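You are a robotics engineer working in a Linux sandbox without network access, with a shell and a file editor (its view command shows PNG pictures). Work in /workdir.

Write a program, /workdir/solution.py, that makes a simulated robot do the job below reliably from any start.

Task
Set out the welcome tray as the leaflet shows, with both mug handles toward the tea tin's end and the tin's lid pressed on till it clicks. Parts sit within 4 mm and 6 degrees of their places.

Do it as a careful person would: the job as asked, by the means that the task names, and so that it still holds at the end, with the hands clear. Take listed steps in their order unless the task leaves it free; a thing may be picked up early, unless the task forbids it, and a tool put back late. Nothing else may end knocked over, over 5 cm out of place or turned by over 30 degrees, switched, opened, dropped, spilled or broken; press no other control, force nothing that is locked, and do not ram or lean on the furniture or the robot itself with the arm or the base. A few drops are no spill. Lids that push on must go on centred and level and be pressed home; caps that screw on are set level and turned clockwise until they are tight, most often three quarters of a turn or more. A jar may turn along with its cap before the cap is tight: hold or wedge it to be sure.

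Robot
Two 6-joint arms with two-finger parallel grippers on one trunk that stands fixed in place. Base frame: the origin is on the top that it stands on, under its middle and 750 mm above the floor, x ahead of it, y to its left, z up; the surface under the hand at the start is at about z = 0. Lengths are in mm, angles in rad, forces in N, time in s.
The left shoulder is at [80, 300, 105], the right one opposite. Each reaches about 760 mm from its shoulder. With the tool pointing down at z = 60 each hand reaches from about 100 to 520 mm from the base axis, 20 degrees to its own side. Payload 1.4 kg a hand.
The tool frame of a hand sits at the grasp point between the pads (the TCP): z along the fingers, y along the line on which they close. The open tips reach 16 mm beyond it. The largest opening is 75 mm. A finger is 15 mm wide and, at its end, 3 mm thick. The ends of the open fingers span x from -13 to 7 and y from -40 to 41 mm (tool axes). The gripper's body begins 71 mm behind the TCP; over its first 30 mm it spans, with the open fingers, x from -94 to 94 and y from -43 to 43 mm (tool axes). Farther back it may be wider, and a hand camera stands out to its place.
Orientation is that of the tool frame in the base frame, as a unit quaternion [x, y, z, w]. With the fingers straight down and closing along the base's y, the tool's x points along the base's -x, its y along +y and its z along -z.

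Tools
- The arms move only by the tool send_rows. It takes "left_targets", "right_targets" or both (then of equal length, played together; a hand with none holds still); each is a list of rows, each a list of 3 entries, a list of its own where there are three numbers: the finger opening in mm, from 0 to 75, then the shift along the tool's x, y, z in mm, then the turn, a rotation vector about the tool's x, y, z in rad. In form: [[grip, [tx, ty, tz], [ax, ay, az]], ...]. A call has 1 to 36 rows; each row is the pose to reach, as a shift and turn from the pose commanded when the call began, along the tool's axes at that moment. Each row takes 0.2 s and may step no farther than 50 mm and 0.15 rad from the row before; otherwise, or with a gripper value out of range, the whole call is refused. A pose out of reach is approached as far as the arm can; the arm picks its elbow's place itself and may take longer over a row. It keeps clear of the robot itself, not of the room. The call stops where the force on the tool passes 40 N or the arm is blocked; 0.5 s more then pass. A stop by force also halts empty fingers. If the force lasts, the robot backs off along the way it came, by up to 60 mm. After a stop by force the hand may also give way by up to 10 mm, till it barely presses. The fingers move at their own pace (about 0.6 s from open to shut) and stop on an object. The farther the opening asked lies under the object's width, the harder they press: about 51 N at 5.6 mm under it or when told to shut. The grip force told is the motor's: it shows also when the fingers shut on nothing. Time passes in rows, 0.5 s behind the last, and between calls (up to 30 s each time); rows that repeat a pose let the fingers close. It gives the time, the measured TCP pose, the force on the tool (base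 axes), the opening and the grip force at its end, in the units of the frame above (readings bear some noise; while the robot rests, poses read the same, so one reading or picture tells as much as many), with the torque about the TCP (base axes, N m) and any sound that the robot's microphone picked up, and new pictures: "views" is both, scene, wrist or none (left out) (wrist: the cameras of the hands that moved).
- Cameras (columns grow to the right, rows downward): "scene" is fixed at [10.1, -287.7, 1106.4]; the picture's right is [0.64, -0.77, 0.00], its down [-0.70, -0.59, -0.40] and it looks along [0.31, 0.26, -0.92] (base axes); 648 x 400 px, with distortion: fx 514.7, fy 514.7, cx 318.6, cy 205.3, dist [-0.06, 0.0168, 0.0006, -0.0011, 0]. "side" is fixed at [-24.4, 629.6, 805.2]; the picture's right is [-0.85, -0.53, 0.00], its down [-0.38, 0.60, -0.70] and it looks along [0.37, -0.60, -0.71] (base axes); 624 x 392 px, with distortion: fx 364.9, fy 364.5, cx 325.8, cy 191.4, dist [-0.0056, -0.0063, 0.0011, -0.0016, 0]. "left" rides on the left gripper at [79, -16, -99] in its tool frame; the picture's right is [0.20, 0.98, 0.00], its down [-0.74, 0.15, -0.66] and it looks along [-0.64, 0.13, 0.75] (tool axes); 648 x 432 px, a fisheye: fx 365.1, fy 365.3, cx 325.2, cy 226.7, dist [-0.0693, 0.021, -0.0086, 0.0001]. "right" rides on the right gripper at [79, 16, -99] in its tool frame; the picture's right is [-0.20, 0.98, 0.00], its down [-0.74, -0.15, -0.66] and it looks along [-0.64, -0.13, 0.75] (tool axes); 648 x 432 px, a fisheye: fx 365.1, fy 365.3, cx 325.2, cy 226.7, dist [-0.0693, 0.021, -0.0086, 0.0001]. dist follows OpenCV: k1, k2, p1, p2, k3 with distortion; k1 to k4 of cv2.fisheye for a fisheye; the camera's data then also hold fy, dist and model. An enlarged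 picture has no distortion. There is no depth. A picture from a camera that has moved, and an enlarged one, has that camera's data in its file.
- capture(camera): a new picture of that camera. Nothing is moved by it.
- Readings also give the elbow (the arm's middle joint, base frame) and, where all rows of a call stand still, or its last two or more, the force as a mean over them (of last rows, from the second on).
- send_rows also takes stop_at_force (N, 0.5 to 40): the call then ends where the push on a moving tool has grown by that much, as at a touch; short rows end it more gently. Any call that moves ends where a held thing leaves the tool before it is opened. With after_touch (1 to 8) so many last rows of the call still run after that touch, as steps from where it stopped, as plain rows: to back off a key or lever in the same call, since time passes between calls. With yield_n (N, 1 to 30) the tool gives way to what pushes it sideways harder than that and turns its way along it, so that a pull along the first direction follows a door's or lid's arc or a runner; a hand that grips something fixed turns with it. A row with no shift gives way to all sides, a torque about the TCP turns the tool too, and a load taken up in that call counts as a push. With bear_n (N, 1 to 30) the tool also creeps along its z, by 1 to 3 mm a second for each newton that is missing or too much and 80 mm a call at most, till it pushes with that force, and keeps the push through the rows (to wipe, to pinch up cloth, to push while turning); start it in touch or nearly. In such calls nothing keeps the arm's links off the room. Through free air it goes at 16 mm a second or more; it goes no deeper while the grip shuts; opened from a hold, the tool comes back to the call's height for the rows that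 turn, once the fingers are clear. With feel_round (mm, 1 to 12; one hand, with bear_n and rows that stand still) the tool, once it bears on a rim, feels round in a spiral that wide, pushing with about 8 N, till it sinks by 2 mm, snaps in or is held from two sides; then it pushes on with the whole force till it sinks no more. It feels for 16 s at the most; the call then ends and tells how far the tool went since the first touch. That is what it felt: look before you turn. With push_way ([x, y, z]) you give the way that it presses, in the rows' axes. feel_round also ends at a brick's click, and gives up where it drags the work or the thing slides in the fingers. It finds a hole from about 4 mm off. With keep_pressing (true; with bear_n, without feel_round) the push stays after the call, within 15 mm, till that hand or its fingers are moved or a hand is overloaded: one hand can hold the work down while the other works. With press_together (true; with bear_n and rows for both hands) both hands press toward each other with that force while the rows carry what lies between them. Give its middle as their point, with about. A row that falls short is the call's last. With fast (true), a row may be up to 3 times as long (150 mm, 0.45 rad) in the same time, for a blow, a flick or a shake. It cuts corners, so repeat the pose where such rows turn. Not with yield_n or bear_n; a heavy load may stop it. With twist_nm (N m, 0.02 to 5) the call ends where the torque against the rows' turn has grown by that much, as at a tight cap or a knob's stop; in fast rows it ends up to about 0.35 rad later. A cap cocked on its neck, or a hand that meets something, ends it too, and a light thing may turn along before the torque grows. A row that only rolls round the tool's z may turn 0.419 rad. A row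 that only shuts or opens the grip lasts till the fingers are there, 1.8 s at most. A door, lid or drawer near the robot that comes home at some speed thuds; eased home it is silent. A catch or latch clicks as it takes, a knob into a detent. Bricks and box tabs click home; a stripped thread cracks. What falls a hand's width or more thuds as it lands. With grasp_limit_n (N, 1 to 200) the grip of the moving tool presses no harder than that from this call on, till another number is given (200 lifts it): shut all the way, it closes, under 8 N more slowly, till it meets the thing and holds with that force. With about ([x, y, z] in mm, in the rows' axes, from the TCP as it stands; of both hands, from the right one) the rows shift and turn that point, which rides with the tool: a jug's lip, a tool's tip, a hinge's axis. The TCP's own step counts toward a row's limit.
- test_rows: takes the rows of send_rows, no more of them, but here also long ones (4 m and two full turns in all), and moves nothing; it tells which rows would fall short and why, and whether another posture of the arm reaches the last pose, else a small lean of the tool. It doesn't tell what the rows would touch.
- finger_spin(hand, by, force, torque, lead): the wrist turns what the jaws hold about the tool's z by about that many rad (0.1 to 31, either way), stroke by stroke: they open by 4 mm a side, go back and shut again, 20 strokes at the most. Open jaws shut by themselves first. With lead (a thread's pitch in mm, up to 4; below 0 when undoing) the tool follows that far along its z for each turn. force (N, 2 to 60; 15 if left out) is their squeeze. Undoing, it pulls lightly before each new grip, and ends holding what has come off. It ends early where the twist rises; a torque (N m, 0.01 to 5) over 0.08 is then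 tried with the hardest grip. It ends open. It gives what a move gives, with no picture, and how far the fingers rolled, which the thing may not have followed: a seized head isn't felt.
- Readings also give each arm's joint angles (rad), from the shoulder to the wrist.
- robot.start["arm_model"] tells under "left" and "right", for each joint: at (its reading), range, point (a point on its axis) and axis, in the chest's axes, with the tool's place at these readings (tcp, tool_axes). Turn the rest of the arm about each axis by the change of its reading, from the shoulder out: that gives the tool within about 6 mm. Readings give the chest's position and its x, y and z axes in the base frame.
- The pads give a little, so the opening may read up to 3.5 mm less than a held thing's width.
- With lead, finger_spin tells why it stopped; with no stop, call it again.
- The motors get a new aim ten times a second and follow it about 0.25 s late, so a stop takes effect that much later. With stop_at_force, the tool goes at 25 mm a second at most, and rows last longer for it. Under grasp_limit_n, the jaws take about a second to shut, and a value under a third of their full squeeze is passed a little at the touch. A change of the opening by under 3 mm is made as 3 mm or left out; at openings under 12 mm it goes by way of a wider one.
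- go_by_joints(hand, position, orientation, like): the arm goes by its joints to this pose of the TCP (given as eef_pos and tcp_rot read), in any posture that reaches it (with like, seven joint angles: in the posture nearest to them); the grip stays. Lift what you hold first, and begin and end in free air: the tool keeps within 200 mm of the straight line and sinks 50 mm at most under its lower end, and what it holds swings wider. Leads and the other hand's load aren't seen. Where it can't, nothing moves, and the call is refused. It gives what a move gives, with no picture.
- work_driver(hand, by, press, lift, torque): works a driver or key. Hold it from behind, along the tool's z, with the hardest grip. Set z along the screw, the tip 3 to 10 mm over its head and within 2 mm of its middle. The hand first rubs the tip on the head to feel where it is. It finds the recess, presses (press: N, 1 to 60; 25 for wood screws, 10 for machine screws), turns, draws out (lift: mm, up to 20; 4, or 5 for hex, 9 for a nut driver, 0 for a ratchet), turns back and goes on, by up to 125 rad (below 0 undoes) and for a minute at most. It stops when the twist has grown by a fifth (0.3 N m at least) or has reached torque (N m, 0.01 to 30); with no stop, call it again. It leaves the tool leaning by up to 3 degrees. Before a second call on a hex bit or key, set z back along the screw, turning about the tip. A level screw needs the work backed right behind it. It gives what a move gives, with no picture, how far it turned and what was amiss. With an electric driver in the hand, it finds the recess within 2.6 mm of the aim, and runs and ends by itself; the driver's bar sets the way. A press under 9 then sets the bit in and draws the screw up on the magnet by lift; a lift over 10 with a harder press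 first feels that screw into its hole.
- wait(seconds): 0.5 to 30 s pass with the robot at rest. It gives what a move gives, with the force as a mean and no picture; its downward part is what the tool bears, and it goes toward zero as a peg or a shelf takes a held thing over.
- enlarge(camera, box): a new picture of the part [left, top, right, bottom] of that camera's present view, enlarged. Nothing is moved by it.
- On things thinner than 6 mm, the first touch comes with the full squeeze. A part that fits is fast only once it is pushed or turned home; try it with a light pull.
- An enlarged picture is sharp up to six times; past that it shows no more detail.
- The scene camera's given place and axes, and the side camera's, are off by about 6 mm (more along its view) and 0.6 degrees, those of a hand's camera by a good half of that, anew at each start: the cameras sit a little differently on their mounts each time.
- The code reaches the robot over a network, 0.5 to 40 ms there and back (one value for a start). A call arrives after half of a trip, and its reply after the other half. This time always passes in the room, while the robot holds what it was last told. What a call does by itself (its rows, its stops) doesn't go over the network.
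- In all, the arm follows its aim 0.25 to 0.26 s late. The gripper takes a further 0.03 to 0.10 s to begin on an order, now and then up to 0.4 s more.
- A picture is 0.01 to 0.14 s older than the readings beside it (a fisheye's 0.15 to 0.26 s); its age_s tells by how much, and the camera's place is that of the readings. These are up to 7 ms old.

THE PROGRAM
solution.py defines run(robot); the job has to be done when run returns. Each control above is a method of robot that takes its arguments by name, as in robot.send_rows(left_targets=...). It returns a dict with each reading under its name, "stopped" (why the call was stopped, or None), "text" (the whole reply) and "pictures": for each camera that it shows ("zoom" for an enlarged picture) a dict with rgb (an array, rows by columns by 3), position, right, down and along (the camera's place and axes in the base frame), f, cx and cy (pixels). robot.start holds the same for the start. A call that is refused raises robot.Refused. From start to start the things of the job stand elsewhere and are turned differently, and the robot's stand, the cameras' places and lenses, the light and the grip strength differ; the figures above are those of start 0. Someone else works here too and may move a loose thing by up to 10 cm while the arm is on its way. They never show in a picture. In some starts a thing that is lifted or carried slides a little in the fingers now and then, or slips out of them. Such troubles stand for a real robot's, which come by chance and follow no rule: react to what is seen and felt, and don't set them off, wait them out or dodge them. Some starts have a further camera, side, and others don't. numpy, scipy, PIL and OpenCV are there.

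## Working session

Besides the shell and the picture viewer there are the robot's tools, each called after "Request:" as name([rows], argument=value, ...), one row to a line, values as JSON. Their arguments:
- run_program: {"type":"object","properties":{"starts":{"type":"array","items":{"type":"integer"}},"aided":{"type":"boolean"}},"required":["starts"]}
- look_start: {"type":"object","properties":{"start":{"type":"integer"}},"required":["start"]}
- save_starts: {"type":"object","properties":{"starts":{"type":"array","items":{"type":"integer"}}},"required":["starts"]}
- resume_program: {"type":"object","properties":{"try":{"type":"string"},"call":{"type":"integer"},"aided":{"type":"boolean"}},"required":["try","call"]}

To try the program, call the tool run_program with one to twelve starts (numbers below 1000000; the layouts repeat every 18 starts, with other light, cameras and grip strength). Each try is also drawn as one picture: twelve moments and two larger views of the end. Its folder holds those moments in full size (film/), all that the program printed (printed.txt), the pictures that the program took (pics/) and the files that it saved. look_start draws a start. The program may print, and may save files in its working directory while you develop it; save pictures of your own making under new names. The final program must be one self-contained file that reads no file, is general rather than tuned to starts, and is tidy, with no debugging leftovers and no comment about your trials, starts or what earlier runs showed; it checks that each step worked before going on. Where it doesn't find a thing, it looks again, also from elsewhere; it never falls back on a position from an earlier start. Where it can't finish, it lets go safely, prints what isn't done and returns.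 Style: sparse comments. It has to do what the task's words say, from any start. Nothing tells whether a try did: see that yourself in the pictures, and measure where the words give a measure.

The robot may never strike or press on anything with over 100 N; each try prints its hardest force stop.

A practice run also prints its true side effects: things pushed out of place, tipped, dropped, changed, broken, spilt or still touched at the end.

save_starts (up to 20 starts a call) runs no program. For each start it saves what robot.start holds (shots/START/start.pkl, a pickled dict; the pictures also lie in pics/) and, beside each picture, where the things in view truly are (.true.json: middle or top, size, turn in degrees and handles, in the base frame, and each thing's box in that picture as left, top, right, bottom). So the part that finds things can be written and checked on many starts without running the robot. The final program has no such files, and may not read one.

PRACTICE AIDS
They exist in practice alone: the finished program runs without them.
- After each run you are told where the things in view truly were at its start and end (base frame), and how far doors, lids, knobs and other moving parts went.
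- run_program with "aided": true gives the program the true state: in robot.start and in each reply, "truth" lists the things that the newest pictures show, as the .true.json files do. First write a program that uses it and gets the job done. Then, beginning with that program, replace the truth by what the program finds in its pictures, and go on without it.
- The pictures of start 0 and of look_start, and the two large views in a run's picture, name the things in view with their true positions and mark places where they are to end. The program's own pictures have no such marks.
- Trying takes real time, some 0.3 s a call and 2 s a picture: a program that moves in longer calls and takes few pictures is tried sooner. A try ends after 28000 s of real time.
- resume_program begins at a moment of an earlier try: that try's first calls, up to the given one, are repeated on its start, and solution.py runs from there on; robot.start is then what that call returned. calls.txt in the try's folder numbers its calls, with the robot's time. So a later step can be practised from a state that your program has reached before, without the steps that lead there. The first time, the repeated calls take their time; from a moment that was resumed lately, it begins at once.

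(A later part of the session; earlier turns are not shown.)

```bash
cd /workdir && cat src/c_sight.py src/d_arm.py
```

```text
# ---------------------------------------------------------------- estimation

class Filter:
    """An iterated Kalman filter. Functions of the state take a batch of states."""

    def __init__(self):
        self.x, self.P = np.zeros(0), np.zeros((0, 0))

    def add(self, sigmas):
        span = slice(len(self.x), len(self.x) + len(sigmas))
        self.x, self.P = np.pad(self.x, (0, len(sigmas))), np.pad(self.P, (0, len(sigmas)))
        self.loosen(span, sigmas)
        return span

    def loosen(self, span, sigmas, keep=1.0):
        self.x[span] *= keep
        self.P[span] *= keep
        self.P[:, span] *= keep
        self.P[span, span] += np.diag(np.square(sigmas))

    def linearise(self, f, x):
        values = f(np.vstack([x, x + 1e-4 * np.eye(len(x))]))
        return values[0], (values[1:] - values[0]).T / 1e-4

    def update(self, f, noise):
        """Takes in that f(state) is zero but for noise of this covariance."""
        x = self.x
        for _ in range(2):
            value, J = self.linearise(f, x)
            gain = np.linalg.solve(J @ self.P @ J.T + noise, J @ self.P).T
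            x = self.x + gain @ (J @ (x - self.x) - value)
        P = self.P - gain @ J @ self.P
        self.x, self.P = x, (P + P.T) / 2


def doubt(mm, degrees):
    return np.r_[np.ones(3) * mm, np.ones(3) * degrees * DEG]


class Thing:
    """Anything with an estimated pose. It rides on its parent: a hand, or the thing it sits in."""

    def __init__(self, kalman, kind, shape=None):
        self.kalman, self.kind, self.shape = kalman, kind, shape
        self.span, self.anchor, self.parent, self.known = kalman.add(np.zeros(6)), np.eye(4), None, False

    def pose(self, x=None):
        x = self.kalman.x if x is None else x
        T = self.anchor @ screw(x[..., self.span])
        return T if self.parent is None else self.parent.pose(x) @ T

    def put(self, pose, sigmas, parent=None):
        self.parent, self.known = parent, True
        self.anchor = pose if parent is None else inverse(parent.pose()) @ pose
        self.loosen(sigmas, 0)

    def loosen(self, sigmas, keep=1.0):
        spin = not (self.shape and self.shape.symmetric)
        self.kalman.loosen(self.span, sigmas * [1, 1, 1, 1, 1, spin], keep)

    def shake(self, about, sigmas):
        """Allows for shifts along and turns round the axes of the pose about."""
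        T = inverse(self.pose()) @ about
        R = T[:3, :3]
        A = np.block([[R, np.cross(T[:3, 3], R.T).T], [0 * R, R]]) * sigmas
        A[5] *= not self.shape.symmetric
        self.kalman.P[self.span, self.span] += A @ A.T

    def middle(self):
        return apply(self.pose(), self.shape.middle)

    def rides_on(self, other):
        return self is other or (isinstance(self.parent, Thing) and self.parent.rides_on(other)) \
            or self.parent is other


# ---------------------------------------------------------------- pictures

COLOURS = {'red': (0, 17, .36, 1), 'wood': (18, 22, .2, 1), 'pine': (38, 12, .2, .7), 'green': (135, 36, .25, 1),
           'teal': (182, 20, .36, 1), 'grey': (0, 999, -1, .27)}     # hue, its leeway, least and most saturation


def picture_pose(picture):
    u, _, v = np.linalg.svd(np.column_stack([picture['right'], picture['down'], picture['along']]))
    return frame(u @ v, picture['position'])


def lookup(image, pixels):
    flat = pixels.reshape(-1, 2).astype(np.float32)
    padded = np.pad(flat, ((0, -len(flat) % 1024), (0, 0))).reshape(-1, 1024, 2)
    values = cv2.remap(image, padded, None, cv2.INTER_LINEAR).reshape(padded.size // 2, -1)
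    return values[:len(flat)].reshape(pixels.shape[:-1] + image.shape[2:])


class Lens:
    def __init__(self, picture):
        self.f = np.array([picture['f'], picture.get('fy', picture['f'])], float)
        self.c = np.array([picture['cx'], picture['cy']], float)
        self.fisheye = picture.get('model') == 'fisheye'
        self.k = np.array(picture.get('dist', np.zeros(5)), float)
        self.size = np.array(picture['rgb'].shape[1::-1])

    def project(self, points):
        x, y, z, k = points[..., 0], points[..., 1], points[..., 2], self.k
        if self.fisheye:
            r = np.hypot(x, y) + 1e-9
            t = np.arctan2(r, z)
            s = np.minimum(t * t, 1.6)
            g = t * (1 + s * (k[0] + s * (k[1] + s * (k[2] + s * k[3])))) / r
            u, v = x * g, y * g
        else:
            x, y = x / np.maximum(z, 1e-3), y / np.maximum(z, 1e-3)
            s = np.minimum(x * x + y * y, 2)
            g = 1 + s * (k[0] + s * (k[1] + s * k[4]))
            u, v = x * g + 2 * k[2] * x * y + k[3] * (s + 2 * x * x), y * g + k[2] * (s + 2 * y * y) + 2 * k[3] * x * y
        return np.stack([u, v], -1) * self.f + self.c

    def rays(self, pixels):
        K = np.array([[self.f[0], 0, self.c[0]], [0, self.f[1], self.c[1]], [0, 0, 1]])
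        undistort = cv2.fisheye.undistortPoints if self.fisheye else cv2.undistortPoints
        return unit(np.c_[undistort(pixels[:, None].astype(float), K, self.k)[:, 0], np.ones(len(pixels))])

    def shows(self, pixels, border=4):
        return ((pixels > border) & (pixels < self.size - 1 - border)).all(-1)


class View(Lens):
    """A picture, with the camera that took it and the postures of the arms at that time."""

    def __init__(self, picture, camera, postures):
        super().__init__(picture)
        self.camera, self.postures, self.frozen = camera, postures, None
        self.rgb = np.ascontiguousarray(picture['rgb'], np.uint8)
        lab = cv2.GaussianBlur(cv2.cvtColor(self.rgb / np.float32(255), cv2.COLOR_RGB2Lab), (0, 0), 0.7)
        self.slopes = [(cv2.Scharr(lab, -1, *way) * 8).astype(np.int16) for way in ((1, 0), (0, 1))]
        self.maps = {}

    def pose(self, x=None):
        return self.camera.pose(x) if self.frozen is None else self.frozen

    def gradient(self, pixels=None):
        return [(s if pixels is None else lookup(s, pixels)) / np.float32(256) for s in self.slopes]

    def grain(self, blur, pixels):
        """The direction of the edges as cosine and sine of its double angle, blurred by so many pixels."""
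        level = int(round(2 * np.log2(np.clip(blur, 0.7, 60))))
        sigma, step = 2 ** (level / 2), 2 ** max(level // 2, 0)
        if 'grain' not in self.maps:
            gx, gy = self.gradient()
            xx, yy, xy = (np.einsum('ijk,ijk->ij', *pair) for pair in ((gx, gx), (gy, gy), (gx, gy)))
            self.maps['grain'] = (1e4 * np.dstack([xx - yy, 2 * xy]) / (xx + yy + 4)[..., None]).astype(np.int16)
        if level not in self.maps:
            self.maps[level] = cv2.GaussianBlur(self.maps['grain'], (0, 0), sigma)[::step, ::step].copy()
        return lookup(self.maps[level], pixels / step) / 1e4

    def colour(self, name, pixels):
        if name not in self.maps:
            hue, leeway_, least, most = COLOURS[name]
            h, s, _ = cv2.split(cv2.cvtColor(cv2.GaussianBlur(self.rgb / np.float32(255), (0, 0), 1), cv2.COLOR_RGB2HSV))
            inside = np.minimum((leeway_ - np.abs((h - hue + 180) % 360 - 180)) / 8,
                                np.minimum(s - least, most + 0.05 - s) / 0.1)
            self.maps[name] = (np.clip(inside + 0.5, 0, 1) * 255).astype(np.uint8)
        return lookup(self.maps[name], pixels) / 255

    def robot_hides(self, points):
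        eye = self.pose()[:3, 3]
        return np.any([arm.hides(points, eye, *posture) for arm, posture in self.postures.items()], 0)

    def free(self, pixels):
        """Which pixels are in the picture and not covered by the robot."""
        if 'free' not in self.maps:
            cells = np.ceil(self.size / 6).astype(int)
            far = apply(self.pose(), 3000 * self.rays(6 * grid(range(cells[0]), range(cells[1])) + 2.5))
            self.maps['free'] = (~self.robot_hides(far)).reshape(cells).T.astype(np.float32)
        return lookup(self.maps['free'], (pixels - 2.5) / 6) > 0.7


def alignment(grain, tangents):
    x, y = tangents[..., 0], tangents[..., 1]
    return -(grain[..., 0] * (x * x - y * y) + grain[..., 1] * 2 * x * y) / (x * x + y * y + 1e-9)


class Sight:
    """The visible edges of one thing in one view. Its errors are a screw in the thing's own frame."""

    def __init__(self, view, thing, others):
        self.view, self.thing, self.camera = view, thing, view.pose()
        self.others = [(o.shape, inverse(o.pose())) for o in others if o is not thing]
        self.expected = inverse(self.camera) @ thing.pose()
        self.sample(np.zeros(6))

    def sample(self, error):
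        T = self.expected @ screw(error)
        rows = self.thing.shape.edges(inverse(T)[:3, 3])
        rows = rows[self.view.shows(self.view.project(apply(T, rows[:, :3])))]
        if len(rows) and self.thing.shape is not OPEN_JAWS:
            points, eye = apply(self.camera @ T, rows[:, :3]), self.camera[:3, 3]
            hidden = self.view.robot_hides(points)
            for shape, back in self.others:
                local, source = apply(back, points), apply(back, eye)
                if norm(np.cross(shape.middle - local, unit(source - local)), axis=1).min() < shape.reach:
                    hidden |= shape.hides(local, source)
            rows = rows[~hidden]
        self.rows = rows
        self.lay(error)

    def lay(self, error):
        T, points = self.expected @ screw(error), self.rows[:, :3]
        pixels = self.view.project(apply(T, points + 0.05 * np.eye(4, 3, -1)[:, None]))
        slopes = (pixels[1:] - pixels[0]).transpose(1, 2, 0) / 0.05
        self.pixels, self.tangents = pixels[0], np.einsum('nij,nj->ni', slopes, self.rows[:, 3:6])
        self.normals = unit(self.tangents[:, ::-1] * [-1, 1])
        self.weights = self.rows[:, 6] * np.minimum(norm(self.tangents, axis=1) / 4, 1)
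        self.motion = np.concatenate([slopes, np.cross(points[:, None], slopes)], 2)
        self.across = np.einsum('ni,nij->nj', self.normals, self.motion)

    def match(self, sigma):
        """For each edge point the offset to the nearest like edge in the picture, and how good that is."""
        d = np.arange(-np.ceil(2.5 * sigma) - 1, np.ceil(2.5 * sigma) + 1.1, 0.5)
        pixels = self.pixels[:, None] + self.normals[:, None] * d[:, None]
        (gx, gy), (nx, ny) = self.view.gradient(pixels), self.normals.T[..., None, None]
        a, b = ((gx * nx + gy * ny) ** 2).sum(-1), ((gx * ny - gy * nx) ** 2).sum(-1)
        g = np.sqrt(a)
        good = np.clip((a - 4 * b) / (a + b + 1), 0, 1) * np.sqrt(np.minimum(g / 4, 1))
        good *= np.exp(-0.5 * (d / sigma) ** 2)
        good[:, 1:-1] *= (g[:, 1:-1] >= g[:, :-2]) & (g[:, 1:-1] > g[:, 2:])
        i, j = np.arange(len(g)), good[:, 1:-1].argmax(1) + 1
        bow = np.minimum(g[i, j - 1] - 2 * g[i, j] + g[i, j + 1], -1e-6)
        return d[j] + np.clip(0.25 * (g[i, j - 1] - g[i, j + 1]) / bow, -0.5, 0.5), good[i, j]

    def gap(self, x):
        return unscrew(inverse(self.expected) @ inverse(self.view.pose(x)) @ self.thing.pose(x))

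    def noise(self):
        """What the shape's own inexactness leaves open, most along the line of sight."""
        sight = inverse(self.expected)[:3, 3] - self.thing.shape.middle
        noise = np.diag(np.square(doubt(0.25, 15 / self.thing.shape.reach)))
        noise[:3, :3] += np.outer(sight, sight) * (0.3 / self.thing.shape.reach) ** 2
        return noise if self.view.frozen is None else noise + np.diag(np.square(doubt(1.2, 0.3)))


class Fit:
    """Fits a thing to its edges in some views, within what the filter thinks possible."""

    def __init__(self, thing, views, others):
        self.kalman, self.quality, self.support = thing.kalman, 0.0, 0.0
        self.sights = [s for s in (Sight(v, thing, others) for v in views) if s.weights.sum() > 12]
        if not self.sights:
            return
        self.spans = [slice(6 * k, 6 * k + 6) for k in range(len(self.sights))]
        J = self.kalman.linearise(self.gaps, self.kalman.x)[1]
        self.noise = block_diag(*[s.noise() for s in self.sights])
        self.prior = J @ self.kalman.P @ J.T + self.noise
        self.stiffness = np.linalg.inv(self.prior)
        _, self.quality, self.support, self.error, self.H, self.g = max(
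            (self.refine(e) for e in self.guesses()), key=lambda result: result[0])

    def gaps(self, x):
        return np.concatenate([s.gap(x) for s in self.sights], -1)

    def guesses(self):
        """A random search from coarse to fine where the thing may be more than a pixel or two off."""
        metric = block_diag(*[s.across.T @ s.across / len(s.across) for s in self.sights]) / len(self.sights)
        spread = np.sqrt(np.trace(metric @ self.prior))
        best = np.zeros((1, len(metric)))
        if spread < 0.8:
            return best
        picks = [rng.choice(len(s.weights), 40 + 160 // len(self.sights), p=s.weights / s.weights.sum())
                 for s in self.sights]
        blur, cover, count = max(spread / 6, 2), self.prior * 4, 2500
        while blur > 0.9:
            errors = best[rng.integers(len(best), size=count)]
            errors = np.vstack([best, errors + rng.normal(size=errors.shape) @ np.linalg.cholesky(cover).T])
            score = -0.002 / blur * ((errors @ self.stiffness) * errors).sum(1)
            for s, span, k in zip(self.sights, self.spans, picks):
                pixels = s.pixels[k] + (errors[:, span] @ s.motion[k].reshape(-1, 6).T).reshape(len(errors), -1, 2)
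                score += alignment(s.view.grain(blur, pixels), s.tangents[k]).mean(1) / len(self.sights)
            best = errors[np.argsort(-score)[:30]]
            cover, count = np.linalg.inv(self.stiffness * 4 + metric * 4 / blur ** 2), 900
            blur *= 0.65
        chosen = [best[0]]
        for e in [np.zeros(len(metric)), *best]:
            if len(chosen) < 3 and all((e - c) @ metric @ (e - c) > 4 for c in chosen):
                chosen.append(e)
        return chosen

    def refine(self, error):
        for step, sigma in enumerate((2.5, 2, 1.5, 1.2, 1, 1)):
            H, g, found, total = np.zeros_like(self.prior), np.zeros(len(error)), 0, 0
            for s, span in zip(self.sights, self.spans):
                s.sample(error[span]) if step in (0, 3) and error.any() else s.lay(error[span])
                if len(s.rows):
                    offset, good = s.match(sigma)
                    w = s.weights * good / (0.5 + 0.5 * sigma ** 2)
                    H[span, span] = s.across.T @ (s.across * w[:, None])
                    g[span] = s.across.T @ (w * offset) + H[span, span] @ error[span]
                    found, total = found + s.weights @ good, total + s.weights.sum()
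            error = np.linalg.solve(H + self.stiffness, g)
        quality = found / (total + 5)
        return quality - 0.002 * error @ self.stiffness @ error / len(self.sights), quality, total, error, H, g

    def commit(self):
        strengths, axes = np.linalg.eigh(self.H)
        keep = strengths > 1e-4
        L = np.sqrt(strengths[keep])[:, None] * axes[:, keep].T
        seen = axes[:, keep].T @ self.g / np.sqrt(strengths[keep])
        self.kalman.update(lambda x: self.gaps(x) @ L.T - seen, np.eye(len(L)) + L @ self.noise @ L.T)


def rate(shape, poses, views, blur=None):
    """How well each pose fits the colours, or with a blur (mm) the edges, over all views that show it."""
    if len(poses) > 2000:
        return np.concatenate([rate(shape, part, views, blur) for part in np.array_split(poses, len(poses) // 1000)])
    total, count = np.zeros(len(poses)), np.full(len(poses), 0.3)
    for view in views:
        camera = view.pose()
        middles = apply(inverse(camera) @ poses, shape.middle)
        inside = np.nonzero(view.shows(view.project(middles), -60))[0]
        if not len(inside):
            continue
        facing, kinds = shape.sketch(poses[inside], camera[:3, 3])
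        T = inverse(camera) @ facing
        if blur is None:
            pixels = [view.project(apply(T, points)) for _, points in shape.paint]
            values = np.hstack([view.colour(name, p) for (name, _), p in zip(shape.paint, pixels)])
            pixels = np.hstack(pixels)
        else:
            rows = shape.sketches[kinds]
            pixels = view.project(apply(T, rows[..., :3]))
            tangents = view.project(apply(T, rows[..., :3] + unit(rows[..., 3:]))) - pixels
            width = blur * view.f[0] / np.median(norm(middles[inside], axis=1))
            values = alignment(view.grain(width, pixels), tangents) * np.sqrt(max(width, 1))
        free = view.free(pixels)
        total[inside] += (values * free).mean(1)
        count[inside] += free.mean(1)
    return total / count


def search(shape, views, area, rests, taken=()):
    """Likely poses of a shape whose middle is within area (x and y from, x and y to), the best first."""
    step = 6 if shape.round else 14
    centred, found = shift(*-shape.middle), []
    spots = grid(np.arange(area[0], area[2], step), np.arange(area[1], area[3], step))
    for rest in rests:
        yaws = np.zeros(1) if shape.round and rest is UPRIGHT else np.arange(0, 360, 12 if shape.round else 6) * DEG
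        base = turn(Z, yaws) @ frame(rest[:3, :3], [0, 0, apply(rest, shape.middle)[2]]) @ centred
        sparse = spots if len(yaws) == 1 else spots[rng.random(len(spots)) < 0.5]
        at = shift(*sparse.T, 6 if shape.round else 0)
        at = at[rate(shape, at @ base[0], views) > 0.1]
        poses = (at[:, None] @ base).reshape(-1, 4, 4)
        for other in taken:
            poses = poses[other.shape.distance(apply(inverse(other.pose()) @ poses, shape.middle)) > shape.size.min() / 3 + 60 * (not shape.round)]
        paint = rate(shape, poses, views)
        order = np.argsort(-paint)[:8000]
        order = order[paint[order] > 0.3]
        if not len(order):
            continue
        poses = poses[order]
        poses = distinct(shape, poses[np.argsort(-paint[order] * rate(shape, poses, views, step * 0.45))[:1500]], 10)
        wobble = np.array([1, 1, 0.8, 2 / shape.reach, 2 / shape.reach, 0]) if shape.round else \
            np.array([1, 1, 0, 0, 0, 1 / shape.reach])
        for blur in step * np.array([0.45, 0.33, 0.25, 0.17]):
            d = rng.normal(size=(len(poses), 100, 6)) * wobble * blur * (np.arange(100) > 0)[:, None]
            middles = shift(*apply(poses, shape.middle).T)[:, None]
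            tries = (middles @ screw(d) @ inverse(middles) @ poses[:, None]).reshape(-1, 4, 4)
            score = (rate(shape, tries, views) * rate(shape, tries, views, blur)).reshape(len(poses), -1)
            poses = tries.reshape(len(poses), -1, 4, 4)[np.arange(len(poses)), score.argmax(1)]
        found += zip(score.max(1), poses)
    return distinct(shape, np.array([T for _, T in sorted(found, key=lambda f: -f[0])]).reshape(-1, 4, 4), 8, 10)


def distinct(shape, poses, count, apart=16):
    marks = apply(poses, shape.middle + np.diag(shape.size / 2)[2:] if shape.round else shape.middle + np.diag(shape.size / 4))
    marks = np.concatenate([marks, apply(poses, shape.middle)[:, None]], 1)
    chosen, left = [], np.ones(len(poses), bool)
    while left.any() and len(chosen) < count:
        chosen.append(left.argmax())
        left &= norm(marks - marks[chosen[-1]], axis=-1).max(1) > apart
    return poses[chosen]


# ---------------------------------------------------------------- the arms

STIFFNESS = np.array([80, 80, 80, 10, 10, 10.0])                   # N m per rad
FRICTION = np.array([4, 4, 4, 2.5, 3, 3.5]) / 1000                  # rad by which a joint stops short
GIVE = np.array([0, 0.1, 0.05, 0.3, 1.1, 0]) * DEG                  # sag per N m that the readings don't show
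BACKLASH = 0.002                                                    # rad, in the first joint
SLACK = doubt(0.8, 0.2)
GRAVITY = np.array([0, 0, -1.0])
TIP = np.array([2.3, 0, 16])


class Arm:
    """An arm whose true pose follows from its readings, joint offsets, sag, stand and a drifting slack."""

    def __init__(self, name, kalman, start):
        self.name, self.side, self.kalman = name, 1 if name == 'left' else -1, kalman
        self.offsets = kalman.add(np.array([1, 0.9, 0.9, 3, 1.8, 2.8]) * DEG)
        self.give = kalman.add(np.array([0, 0.06, 0.12, 0.35, 0.6, 0.3]) * DEG)
        self.stand, self.slack = kalman.add([6, 6, 4]), kalman.add(SLACK)
        self.held, self.hold, self.weight, self.views, self.base = None, None, 0.0, [], 0.0
        self.read(start)
        self.aim, self.target, self.grip = self.q, self.q, 75
        self.lead, self.way, self.force, self.exit = np.zeros(6), np.zeros(6), np.zeros(3), None
        self.lens, self.camera, self.jaws = Lens(start['pictures'][name]), Thing(kalman, name), Thing(kalman, 'jaws', OPEN_JAWS)
        mount = inverse(links(self.side, self.q)[-1]) @ picture_pose(start['pictures'][name])
        self.camera.put(self.pose() @ mount, doubt(3.5, 0.3), self)
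        self.jaws.put(self.pose(), doubt(0, 0), self)
        stick = np.linspace([-5, mount[1, 3], -108], mount[:3, 3] + [3, 0, -4], 6)
        self.balls = np.vstack([np.c_[stick, [9, 9, 9, 9, 9, 19]], [(-44, 0, -120, 34), (-44, 0, -166, 42)]])

    def read(self, reply):
        rotation = Rotation.from_quat(reply[self.name + '_tcp_rot']).as_matrix()
        self.q = joints(self.side, frame(rotation, reply[self.name + '_eef_pos']))
        self.q[0] = self.base = np.clip(self.base, self.q[0] - BACKLASH, self.q[0] + BACKLASH)
        self.width = reply[self.name + '_width']

    def holds(self):
        return abs(self.width - self.hold.width + 1) < 6

    def frames(self, q, x=None):
        x = self.kalman.x if x is None else x
        F = links(self.side, q)
        sag = torques(F, apply(F[6], np.array([-44, 0, -110.0])), 7 * GRAVITY) \
            + torques(F, F[6][..., :3, 3], self.weight * GRAVITY) \
            + torques(F, F[3][..., :3, 3], 11 * GRAVITY)
        stand = shift(*np.moveaxis(x[..., self.stand], -1, 0))
        F = [stand @ T for T in links(self.side, q + x[..., self.offsets] + (GIVE + x[..., self.give]) * sag)]
        return F[:6] + [F[6] @ screw(x[..., self.slack])]

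    def pose(self, x=None):
        return self.frames(self.q, x)[6]

    def solve(self, T):
        """The joint readings at which the tool truly is at T."""
        q = target = joints(self.side, T)
        for _ in range(2):
            q = q + target - joints(self.side, self.frames(q)[6])
        return np.where(leeway(target)[..., None] > -0.1, q, target)

    def spheres(self, F):
        """Centres and radii of balls that cover the arm up to the palm."""
        bones = [(F[1], [(0, 0, z, 45) for z in (0, 65, 130, 195, 264)]),
                 (F[2], [(-60, 0, z, 40) for z in (20, 75, 130, 185, 245)]),
                 (F[3], [(0, 0, 40, 40), (-40, 0, 70, 40), (-70, 0, 74, 40)]), (F[6], self.balls)]
        bones = [(T, np.array(rows, float)) for T, rows in bones]
        return np.concatenate([apply(T, b[:, :3]) for T, b in bones], -2), np.concatenate([b[:, 3] for _, b in bones])

    def bulk(self, q, opening):
        """Balls and points that cover the whole arm and its fingers."""
        F = self.frames(q)
        centres, radii = self.spheres(F)
        finger = FINGER_SKIN + [0, opening / 2, 0]
        hand = np.vstack([PALM_BALLS[:, :3], finger, finger * [1, -1, 1]])
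        return np.concatenate([centres, apply(F[6], hand)], -2), np.r_[radii, PALM_BALLS[:, 3], np.zeros(2 * len(finger))]

    def hides(self, points, eye, q, opening):
        F = self.frames(q)
        lengths = norm(eye - points, axis=1)
        rays = (eye - points) / lengths[:, None]
        centres, radii = self.spheres(F)
        outside = norm(centres - eye, axis=1) > radii + 15
        to = centres[outside] - points[:, None]
        along = np.clip((to * rays[:, None]).sum(-1), 0, lengths[:, None])
        hidden = (norm(to - along[..., None] * rays[:, None], axis=-1) < radii[outside]).any(1)
        points, rays = apply(inverse(F[6]), points), rays @ F[6][:3, :3]
        hidden |= hull_hides(PALM, points, rays, lengths, 2)
        for flip, planes in itertools.product(([1, 1, 1], [1, -1, 1]), FINGER_HULLS):
            hidden |= hull_hides(planes, points * flip - [0, opening / 2, 0], rays * flip, lengths, 1.5)
        return hidden

    def moved(self, by):
        """Pictures taken so far keep their place, and the slack is partly new."""
        keep = np.exp(-by / 0.4)
        self.kalman.loosen(self.slack, SLACK * np.sqrt(1.06 - keep ** 2), keep)

    def freeze(self):
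        for view in self.views:
            view.frozen = view.pose()
        self.views = []

    def strain(self, q, force):
        """How far the motors' aim must lead the joints for the fingertips to exert a force."""
        F = links(self.side, q)
        return torques(F, apply(F[6], TIP), force) / STIFFNESS

    def halt(self, force):
        """After a move that was cut short, the motors' aim follows from the readings and the load."""
        self.aim, self.target, self.force = self.q + self.strain(self.q, force), self.q, force
        self.lead, self.way = np.zeros(6), np.zeros(6)

    def correct(self, goal):
        """A joint that has gone too far gets friction's share the other way; one that is short gets more lead."""
        wanted, short = goal - self.q, self.target - self.q
        back = (wanted * self.way < 0) & (np.abs(wanted) > 0.001)
        self.lead = np.clip(self.lead + np.where(back, 0.5, 0.9) * short, -0.08, 0.08)
        self.way = np.where(back, 0.6 * np.sign(wanted), self.way)

    def rows(self, path, forces):
        """Rows that take the readings along path, against friction, while the fingertips exert these forces."""
        rows, back, last = [], inverse(links(self.side, self.aim)[6]), self.target
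        for q, force in zip(path, forces):
            self.way = np.clip(self.way + (q - last) / 0.0015, -1, 1)
            self.base = q[0] if abs(q[0] - path[-1][0]) > 0.01 else self.base
            self.aim = q + self.lead + FRICTION * self.way + self.strain(q, force)
            d = unscrew(back @ links(self.side, self.aim)[6])
            rows.append([float(self.grip), d[:3].tolist(), d[3:].tolist()])
            last = q
        self.target, self.force = last, forces[-1]
        return rows
```

```bash
cd /workdir && cat src/e_cell.py
```

```text
# ---------------------------------------------------------------- moving and looking

TABLE = (90, -600, 600, 600)
TRUNK = Shape(solids=[drum(50, 0, 700, 50, 0), drum(70, 0, 125, 60, 300), drum(70, 0, 125, 60, -300)],
              lines=outline(1, 1, 0))
FAR = 60.0
MARGIN = 20.0
LOW_FLOOR, HIGH_FLOOR = 25, 185          # how low an arm may travel after the survey, and before
ROAM = 100                               # how far someone may have moved a thing


def between(a, b, side, mm, rad):
    """Joint readings from a to b, in steps of at most so many mm and rad at the tool."""
    T = links(side, np.linspace(a, b, 6))[6]
    d = unscrew(inverse(T[:-1]) @ T[1:])
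    count = max(norm(d[:, :3], axis=1).max() * 5 / mm, norm(d[:, 3:], axis=1).max() * 5 / rad, np.abs(b - a).max() / rad)
    return np.linspace(a, b, int(count) + 2)[1:]


def body_gap(points, radii):
    """How far an arm's bulk is from the trunk, and its hand from its own upper arm."""
    folded = norm(points[:, 13:, None] - points[:, None, 1:4], axis=-1).min(2) - radii[13:] - 35
    return np.minimum((TRUNK.distance(points[:, 3:]) - radii[3:]).min(1), folded.min(1))


class Cell:
    """The robot and what it knows of the table."""

    def __init__(self, robot):
        self.robot, self.kalman = robot, Filter()
        self.arms = [Arm(name, self.kalman, robot.start) for name in ('left', 'right')]
        self.scene = Thing(self.kalman, 'scene')
        self.scene.put(picture_pose(robot.start['pictures']['scene']), doubt(5, 0.5))
        self.scene_lens = Lens(robot.start['pictures']['scene'])
        self.things, self.fresh, self.clicks, self.floor = [], set(), 0, HIGH_FLOOR

    def new(self, kind):
        self.things.append(Thing(self.kalman, kind, SHAPES[kind]))
        return self.things[-1]

    def known(self):
        return [t for t in self.things if t.known]

    def loose(self):
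        return [t for t in self.things if t.shape.round and t.parent is None]

    def other(self, arm):
        return self.arms[arm is self.arms[0]]

    # -- moving

    def hear(self, reply):
        for arm in self.arms:
            arm.read(reply)
        self.clicks += any(word in str(reply.get('heard')) for word in ('snap', 'click'))
        return reply

    def drive(self, arm, path, force=None):
        """Moves through the joint readings in path, while the force that the tool exerts goes over to force."""
        force = arm.force if force is None else force
        path = np.vstack([path] + [path[-1]] * max(int(norm(force - arm.force) / 2) + 1 - len(path), 0))
        forces = np.linspace(arm.force, force, len(path) + 1)[1:]
        path, forces, before = np.vstack([path, path[-1]]), np.vstack([forces, force]), arm.q
        arm.freeze()
        for k in range(0, len(path), 36):
            load, rows = arm.force, arm.rows(path[k:k + 36], forces[k:k + 36])
            try:
                reply = self.hear(self.robot.send_rows(**{arm.name + '_targets': rows}))
                stopped = reply['stopped'] or 'out of reach' in reply['text'] and f'the {arm.name} arm falls short'
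                load = -GRAVITY * arm.weight if reply['stopped'] else load
            except self.robot.Refused as refusal:
                stopped = str(refusal)
            if stopped:
                arm.halt(load)
                break
        arm.moved(np.abs(arm.q - before).max())
        if stopped:
            raise Trouble(stopped)

    def glide(self, arm, goal, step=10, force=None):
        """A straight move of the tool to a pose."""
        start = arm.frames(arm.target)[6]
        d = unscrew(inverse(start) @ goal)
        count = int(max(norm(d[:3]) / step, norm(d[3:]) / 0.05)) + 1
        path = arm.solve(start @ screw(np.linspace(0, d, count + 1)[1:]))
        if leeway(path).min() < min(0, leeway(arm.target)) - 0.02:
            raise Trouble(f'out of the {arm.name} arm\'s reach')
        self.drive(arm, path, force)

    def settle(self, arm, goal, within=0.8):
        """Takes out what friction and load leave between the readings and a pose in free air."""
        for k in range(6):
            d = unscrew(inverse(goal) @ arm.pose())
            d[:3] += np.cross(d[3:], TIP if arm.held is None else arm.held.anchor[:3, 3])
            off = norm(goal[:3, :3] @ d[:3] * [1, 1, 0.6])
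            if max(off, norm(d[3:]) / DEG) < within * (1 + k / 6):
                break
            if k and off > 8:
                arm.lead *= 0
                raise Trouble(f'something is in the way of the {arm.name} hand')
            arm.correct(arm.solve(goal))
            self.glide(arm, goal)
        note('settle', k, round(off, 1), round(norm(d[3:]) / DEG, 1))

    def set_grip(self, arm, opening):
        arm.grip = opening
        self.drive(arm, np.tile(arm.target, (3, 1)))

    def bulk(self, arm, q, opening=None, carried=None):
        points, radii = arm.bulk(q, arm.width if opening is None else opening)
        if carried is None and arm.held is not None:
            carried = arm.frames(q)[6] @ inverse(arm.pose()) @ arm.held.pose(), arm.held.shape
        if carried is not None:
            skin = apply(carried[0], carried[1].skin)
            skin = np.broadcast_to(skin, points.shape[:-2] + skin.shape[-2:])
            points, radii = np.concatenate([points, skin], -2), np.r_[radii, np.zeros(skin.shape[-2])]
        return points, radii

    def gaps(self, arm, bulk, skip=(), others=None):
        """For each posture the distances to the floor, the robot's body, the other arm and every thing."""
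        points, radii = bulk
        columns = [(points[:, 4:, 2] - radii[4:]).min(1) - self.floor, body_gap(points, radii)]
        centres, sizes = self.bulk(self.other(arm), self.other(arm).q) if others is None else others
        keep = np.unique(centres // 22, axis=0, return_index=True)[1] if len(centres) else []
        columns.append(np.full(len(points), FAR))
        for size in np.unique(sizes[keep]):
            d = cKDTree(centres[keep][sizes[keep] == size]).query(points, distance_upper_bound=170)[0]
            columns[-1] = np.minimum(columns[-1], (d - radii).min(1) - size - 20)
        for thing in self.known():
            if thing not in skip and not thing.rides_on(arm):
                local = apply(inverse(thing.pose()), points)
                near = (np.abs(local - thing.shape.middle) < thing.shape.size / 2 + FAR + 45).all(-1)
                d = np.full(near.shape, FAR)
                d[near] = thing.shape.distance(local[near]) - np.broadcast_to(radii, near.shape)[near]
                columns.append(d.min(1))
        return np.minimum(np.stack(columns, 1), FAR)

    def headroom(self, bulk):
        """For each posture the height over all places to which a part not seen just now may have been moved."""
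        points, radii = bulk[0][:, 4:], bulk[1][4:]
        room = np.full(len(points), FAR)
        for thing in set(self.loose()) - self.fresh:
            near = norm(points[..., :2] - thing.middle()[:2], axis=-1) < ROAM + thing.shape.size[0] / 2 + radii
            height = points[..., 2] - radii - apply(thing.pose(), thing.shape.skin)[:, 2].max()
            room = np.minimum(room, np.where(near, height + MARGIN - 6, FAR).min(1))
        return room

    def route(self, arm, goal):
        """Joint readings that lead to goal with room all round: two random trees grow till they meet."""
        ends, opening = np.array([arm.target, goal]), max(arm.width, arm.grip)
        end_poses = arm.frames(ends)[6]
        load = np.eye(4) if arm.held is None else inverse(arm.pose()) @ arm.held.pose()
        steepest = np.pi if arm.held is None else lean(end_poses @ load).max() + 0.45

        def room(q):
            bulk = self.bulk(arm, q, opening)
            return np.c_[self.headroom(bulk), self.gaps(arm, bulk)]

        def clear(q):
            T = arm.frames(q)[6]
            away = norm(T[:, None, :3, 3] - end_poses[:, :3, 3], axis=-1)[..., None]
            need = np.minimum(margins, (end_room - 1.5 + slopes * np.maximum(away - 15, 0)).min(1))
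            return (room(q) > need).all(1) & (lean(T @ load) <= steepest) \
                & (leeway(q) > min(0.03, *leeway(ends)) - 1e-6)

        def link(a, b):
            path = between(a, b, arm.side, 12, 0.07)
            return clear(path[len(path) // 8::max(len(path) // 4, 1)]).all() and clear(path).all()

        def shorten(path):
            path = np.vstack([np.linspace(a, b, 3, endpoint=False) for a, b in zip(path, path[1:])] + [path[-1]])
            kept = [0]
            while kept[-1] < len(path) - 1:
                later = range(len(path) - 1, kept[-1] + 1, -1)
                kept.append(next((k for k in later if link(path[kept[-1]], path[k])), kept[-1] + 1))
            return path[kept]

        trees, end_room = [[[end]] for end in ends], room(ends)
        for step in range(60):
            if step % 20 == 0:
                tried, margins = set(), np.full(end_room.shape[1], MARGIN if step < 40 else MARGIN / 2)
                slopes = np.r_[0.85, margins[1:] / 80]
                margins[0] -= 999 * (step > 0)
            tips = [np.array([branch[-1] for branch in tree]) for tree in trees]
            spans = norm(tips[0][:, None] - tips[1], axis=-1)
            pairs = [divmod(k, len(tips[1])) for k in np.argsort(spans, None)[:len(tried) + 6]]
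            for i, j in [pair for pair in pairs if pair not in tried][:6]:
                tried.add((i, j))
                if link(tips[0][i], tips[1][j]):
                    path = np.array(trees[0][i] + trees[1][j][::-1])
                    if step > 5: note('route', arm.name, step, end_room[:, 0])  #D
                    return path[1:] if len(path) == 2 else shorten(shorten(path)[::-1])[-2::-1]
            T = arm.frames(ends[0] + np.clip(rng.uniform(-0.4, 1.4, (200, 1)), 0, 1) * (ends[1] - ends[0]))[6]
            size = rng.uniform(0.1, 1, (200, 1))
            aims = arm.solve(shift(*((rng.normal(size=(200, 3)) * [80, 80, 60] + [-40, 0, 130]) * size).T)
                             @ T @ screw(rng.normal(size=(200, 6)) * size * [0, 0, 0, 0.25, 0.3, 0.3]))
            aims, mine = np.vstack([aims[leeway(aims) > 0.05][:20], tips[1 - step % 2][-4:]]), step % 2
            nearest = norm(aims[:, None] - tips[mine], axis=-1).argmin(1)
            way = aims - tips[mine][nearest]
            way /= np.maximum(np.abs(way).max(1, keepdims=True) / 0.45, 1)
            Q = tips[mine][nearest, None] + way[:, None] * np.linspace(0, 1, 15)[1:, None]
            for k, q, count in zip(nearest, Q, clear(Q.reshape(-1, 6)).reshape(len(Q), -1).cumprod(1).sum(1)):
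                if count > 2:
                    trees[mine].append(trees[mine][k] + [q[count - 1]])
        raise Trouble(f'no free way for the {arm.name} arm')

    def travel(self, arm, goal):
        mm, rad = (30, 0.11) if arm.held is None else (20, 0.08)
        path, last = [], arm.target
        for q in self.route(arm, goal):
            leg = between(last, q, arm.side, mm, rad)
            path += [last + (leg[0] - last) * 0.3, *leg[:-1], q - (leg[0] - last) * 0.3, q]
            last = q
        self.fresh.clear()
        arm.lead *= 0.5
        self.drive(arm, np.array(path))
        if np.abs(arm.q - arm.target).max() > 0.025:
            arm.halt(arm.force)

    # -- looking

    def view(self, picture, camera):
        return View(picture, camera, {arm: (arm.q, arm.width) for arm in self.arms})

    def look(self, *arms):
        self.hear(self.robot.wait(seconds=0.5))
        views = []
        for arm in arms:
            views.append(self.view(self.robot.capture(camera=arm.name)['pictures'][arm.name], arm.camera))
            arm.views.append(views[-1])
        return views

    def overlook(self, area):
        """An enlarged picture of an area from the scene camera."""
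        corners = apply(inverse(self.scene.pose()), box((*area[:2], 0), (*area[2:], 100)))
        pixels = np.clip(self.scene_lens.project(corners), 0, self.scene_lens.size)
        low, high = pixels.min(0).astype(int), pixels.max(0).astype(int)
        if (high - low).min() < 30:
            return []
        return [self.view(self.robot.enlarge(camera='scene', box=[*low.tolist(), *high.tolist()])['pictures']['zoom'], self.scene)]

    def track(self, thing, views, least=0.36):
        """Updates a thing's pose. True if it was seen, False if it is not there, None if it is out of sight."""
        fit = Fit(thing, views, self.known())
        if fit.quality > least:
            fit.commit()
            return True
        return False if fit.support > 30 else None

    def viewpoint(self, arm, targets, distance, elevation, unlike=(), others=None, blocker=None):
        """Joint readings from which the hand's camera sees the target points, if possible from a new side."""
        n, centre = 10000, targets.mean(0)
        azimuth, height = rng.uniform(-np.pi, np.pi, n), rng.uniform(*elevation, n) * DEG
        C = shift(*centre) @ turn(Z, azimuth) @ turn(Y, np.pi / 2 + height) @ shift(z=-rng.uniform(*distance, n)) \
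            @ turn(Z, np.pi / 2 + rng.normal(0, 0.6, n)) @ turn(X, -rng.uniform(0.1, 0.35, n)) @ turn(Y, rng.normal(0, 0.2, n))
        mount = inverse(arm.pose()) @ arm.camera.pose()
        Q = np.vstack([arm.target, arm.solve(C @ inverse(mount))])
        Q = Q[(leeway(Q) > 0.08) & (np.abs(Q[:, 4]) < 0.8) & (np.abs(Q[:, 5]) < 1.6)][:500]
        if not len(Q):
            return []
        points, radii = self.bulk(arm, Q, 75)
        Q = Q[(self.gaps(arm, (points, radii), others=others).min(1) > MARGIN + 8)
              & (self.headroom((points, radii)) > MARGIN)
              & ((np.abs(points[..., :2]) + radii[:, None]).max(1) < [540, 600]).all(1)]
        if not len(Q):
            return []
        C = arm.frames(Q)[6] @ mount
        away = norm(C[:, :3, 3] - centre, axis=1)
        inside = arm.lens.shows(arm.lens.project(apply(inverse(C), targets)), 12)
        cost = 0.25 * np.abs(Q - arm.target).max(1) + np.abs(Q[:, 4:]) @ [0.4, 0.15] + away / 400 + np.maximum(distance[0] - away, 0) / 30 \
            + np.maximum(np.sin(elevation[0] * DEG) - (C[:, 2, 3] - centre[2]) / away, 0) * 10
        for eye in unlike:
            cost += 1.5 * np.maximum(unit(C[:, :3, 3] - centre) @ unit(eye - centre) - 0.6, 0) / 0.4
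            cost += 3 * (norm(C[:, :3, 3] - eye, axis=1) < 50)
        best = []
        for k in np.argsort(cost - 4 * inside.mean(1))[:40]:
            eye = C[k, :3, 3]
            seen = inside[k] & ~arm.hides(targets, eye, Q[k], arm.width)
            seen &= ~self.other(arm).hides(targets, eye, *(blocker or (self.other(arm).q, self.other(arm).width)))
            for thing in self.known():
                back = inverse(thing.pose())
                if thing.shape.round and thing.shape.distance(apply(back, centre)) > 10:
                    seen &= ~thing.shape.hides(apply(back, targets), apply(back, eye))
            best.append((cost[k] - 4 * seen.mean(), k))
        return [Q[k] for _, k in sorted(best)[:4]]

    def go_and_see(self, arm, *where, **how):
        for q in self.viewpoint(arm, *where, **how):
            if np.abs(q - arm.target).max() < 1e-6:
                return True
            try:
                self.travel(arm, q)
                return True
            except Trouble as trouble:
                print(trouble)
        return False

    def find(self, things, views, area, rests=None, hints=()):
        """Looks for these things of one kind in the views, and at the poses in hints, and takes the best fits."""
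        shape = things[0].shape
        for thing in things:
            thing.known = False
        taken = [t for t in self.known() if t.shape.round == shape.round]
        rated, probe = [], things[0]
        for k, pose in enumerate([*hints, *search(shape, views, area, rests or shape.rests, taken)]):
            pose = self.with_handle(probe, pose, views) if shape.tube is not None else pose
            probe.put(pose, self.first_doubt(probe, pose))
            fit = Fit(probe, views, self.known())
            if fit.quality > 0.3:
                fitted = pose @ screw(fit.error.reshape(-1, 6).mean(0))
                score = fit.quality * min(rate(shape, fitted[None], views)[0] / 0.55, 1)
                rated.append((score, pose, fitted, k < len(hints)))
        probe.known = False
        for thing in things:
            for score, pose, fitted, hinted in sorted(rated, key=lambda r: -r[0]):
                peers = [t for t in self.known() if (t.shape is shape if hinted else t.shape.round == shape.round)]
                core = apply(fitted, shape.middle + (shape.skin - shape.middle) * 0.7)
                core = np.vstack([core, (core + core.mean(0)) / 2])
                if score > 0.4 and all(t.shape.distance(apply(inverse(t.pose()), core)).min() > 1 for t in peers):
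                    thing.put(pose, self.first_doubt(thing, pose))
                    thing.known = bool(self.track(thing, views))
                    if thing.known:
                        note('found', thing.kind, round(score, 2), hinted, np.round([100 * r[0] for r in rated]))
                        self.rest(thing)
                        break
        return all(t.known for t in things)

    @staticmethod
    def first_doubt(thing, pose):
        if thing.shape.round:
            return doubt(4, min(250 / thing.shape.reach, 8))
        return np.array([8, 8, 0.3, 0.001, 0.001, 0.04]) if lean(pose) < 0.1 else doubt(10, 3)

    def with_handle(self, thing, pose, views):
        """The pose turned about its axis to where the handle shows."""
        poses, scores = pose @ turn(Z, np.arange(40) * 9 * DEG), []
        for T in poses:
            thing.put(T, doubt(0, 0))
            scores.append(0)
            for view in views:
                s = Sight(view, thing, ())
                part = s.rows[:, 0] > 36
                if part.any():
                    scores[-1] += s.weights[part] @ (s.match(2)[1][part] - 0.3)
        return poses[np.argmax(scores)]

    def rest(self, thing):
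        """A thing that stands about level on the table, a board or the tray does so exactly."""
        T, level = thing.pose(), 0
        for base in self.known():
            if base.kind in TOPS and (np.abs((inverse(base.pose()) @ T)[:2, 3]) < base.shape.size[:2] / 2).all():
                level = TOPS[base.kind]
        if thing.shape.round and thing.parent is None and lean(T) < 4 * DEG and abs(T[2, 3] - level) < 6:
            self.kalman.update(lambda x: thing.pose(x)[..., [0, 1, 2], [2, 2, 3]] - [0, 0, level], np.diag([1e-5, 1e-5, 1]))
```

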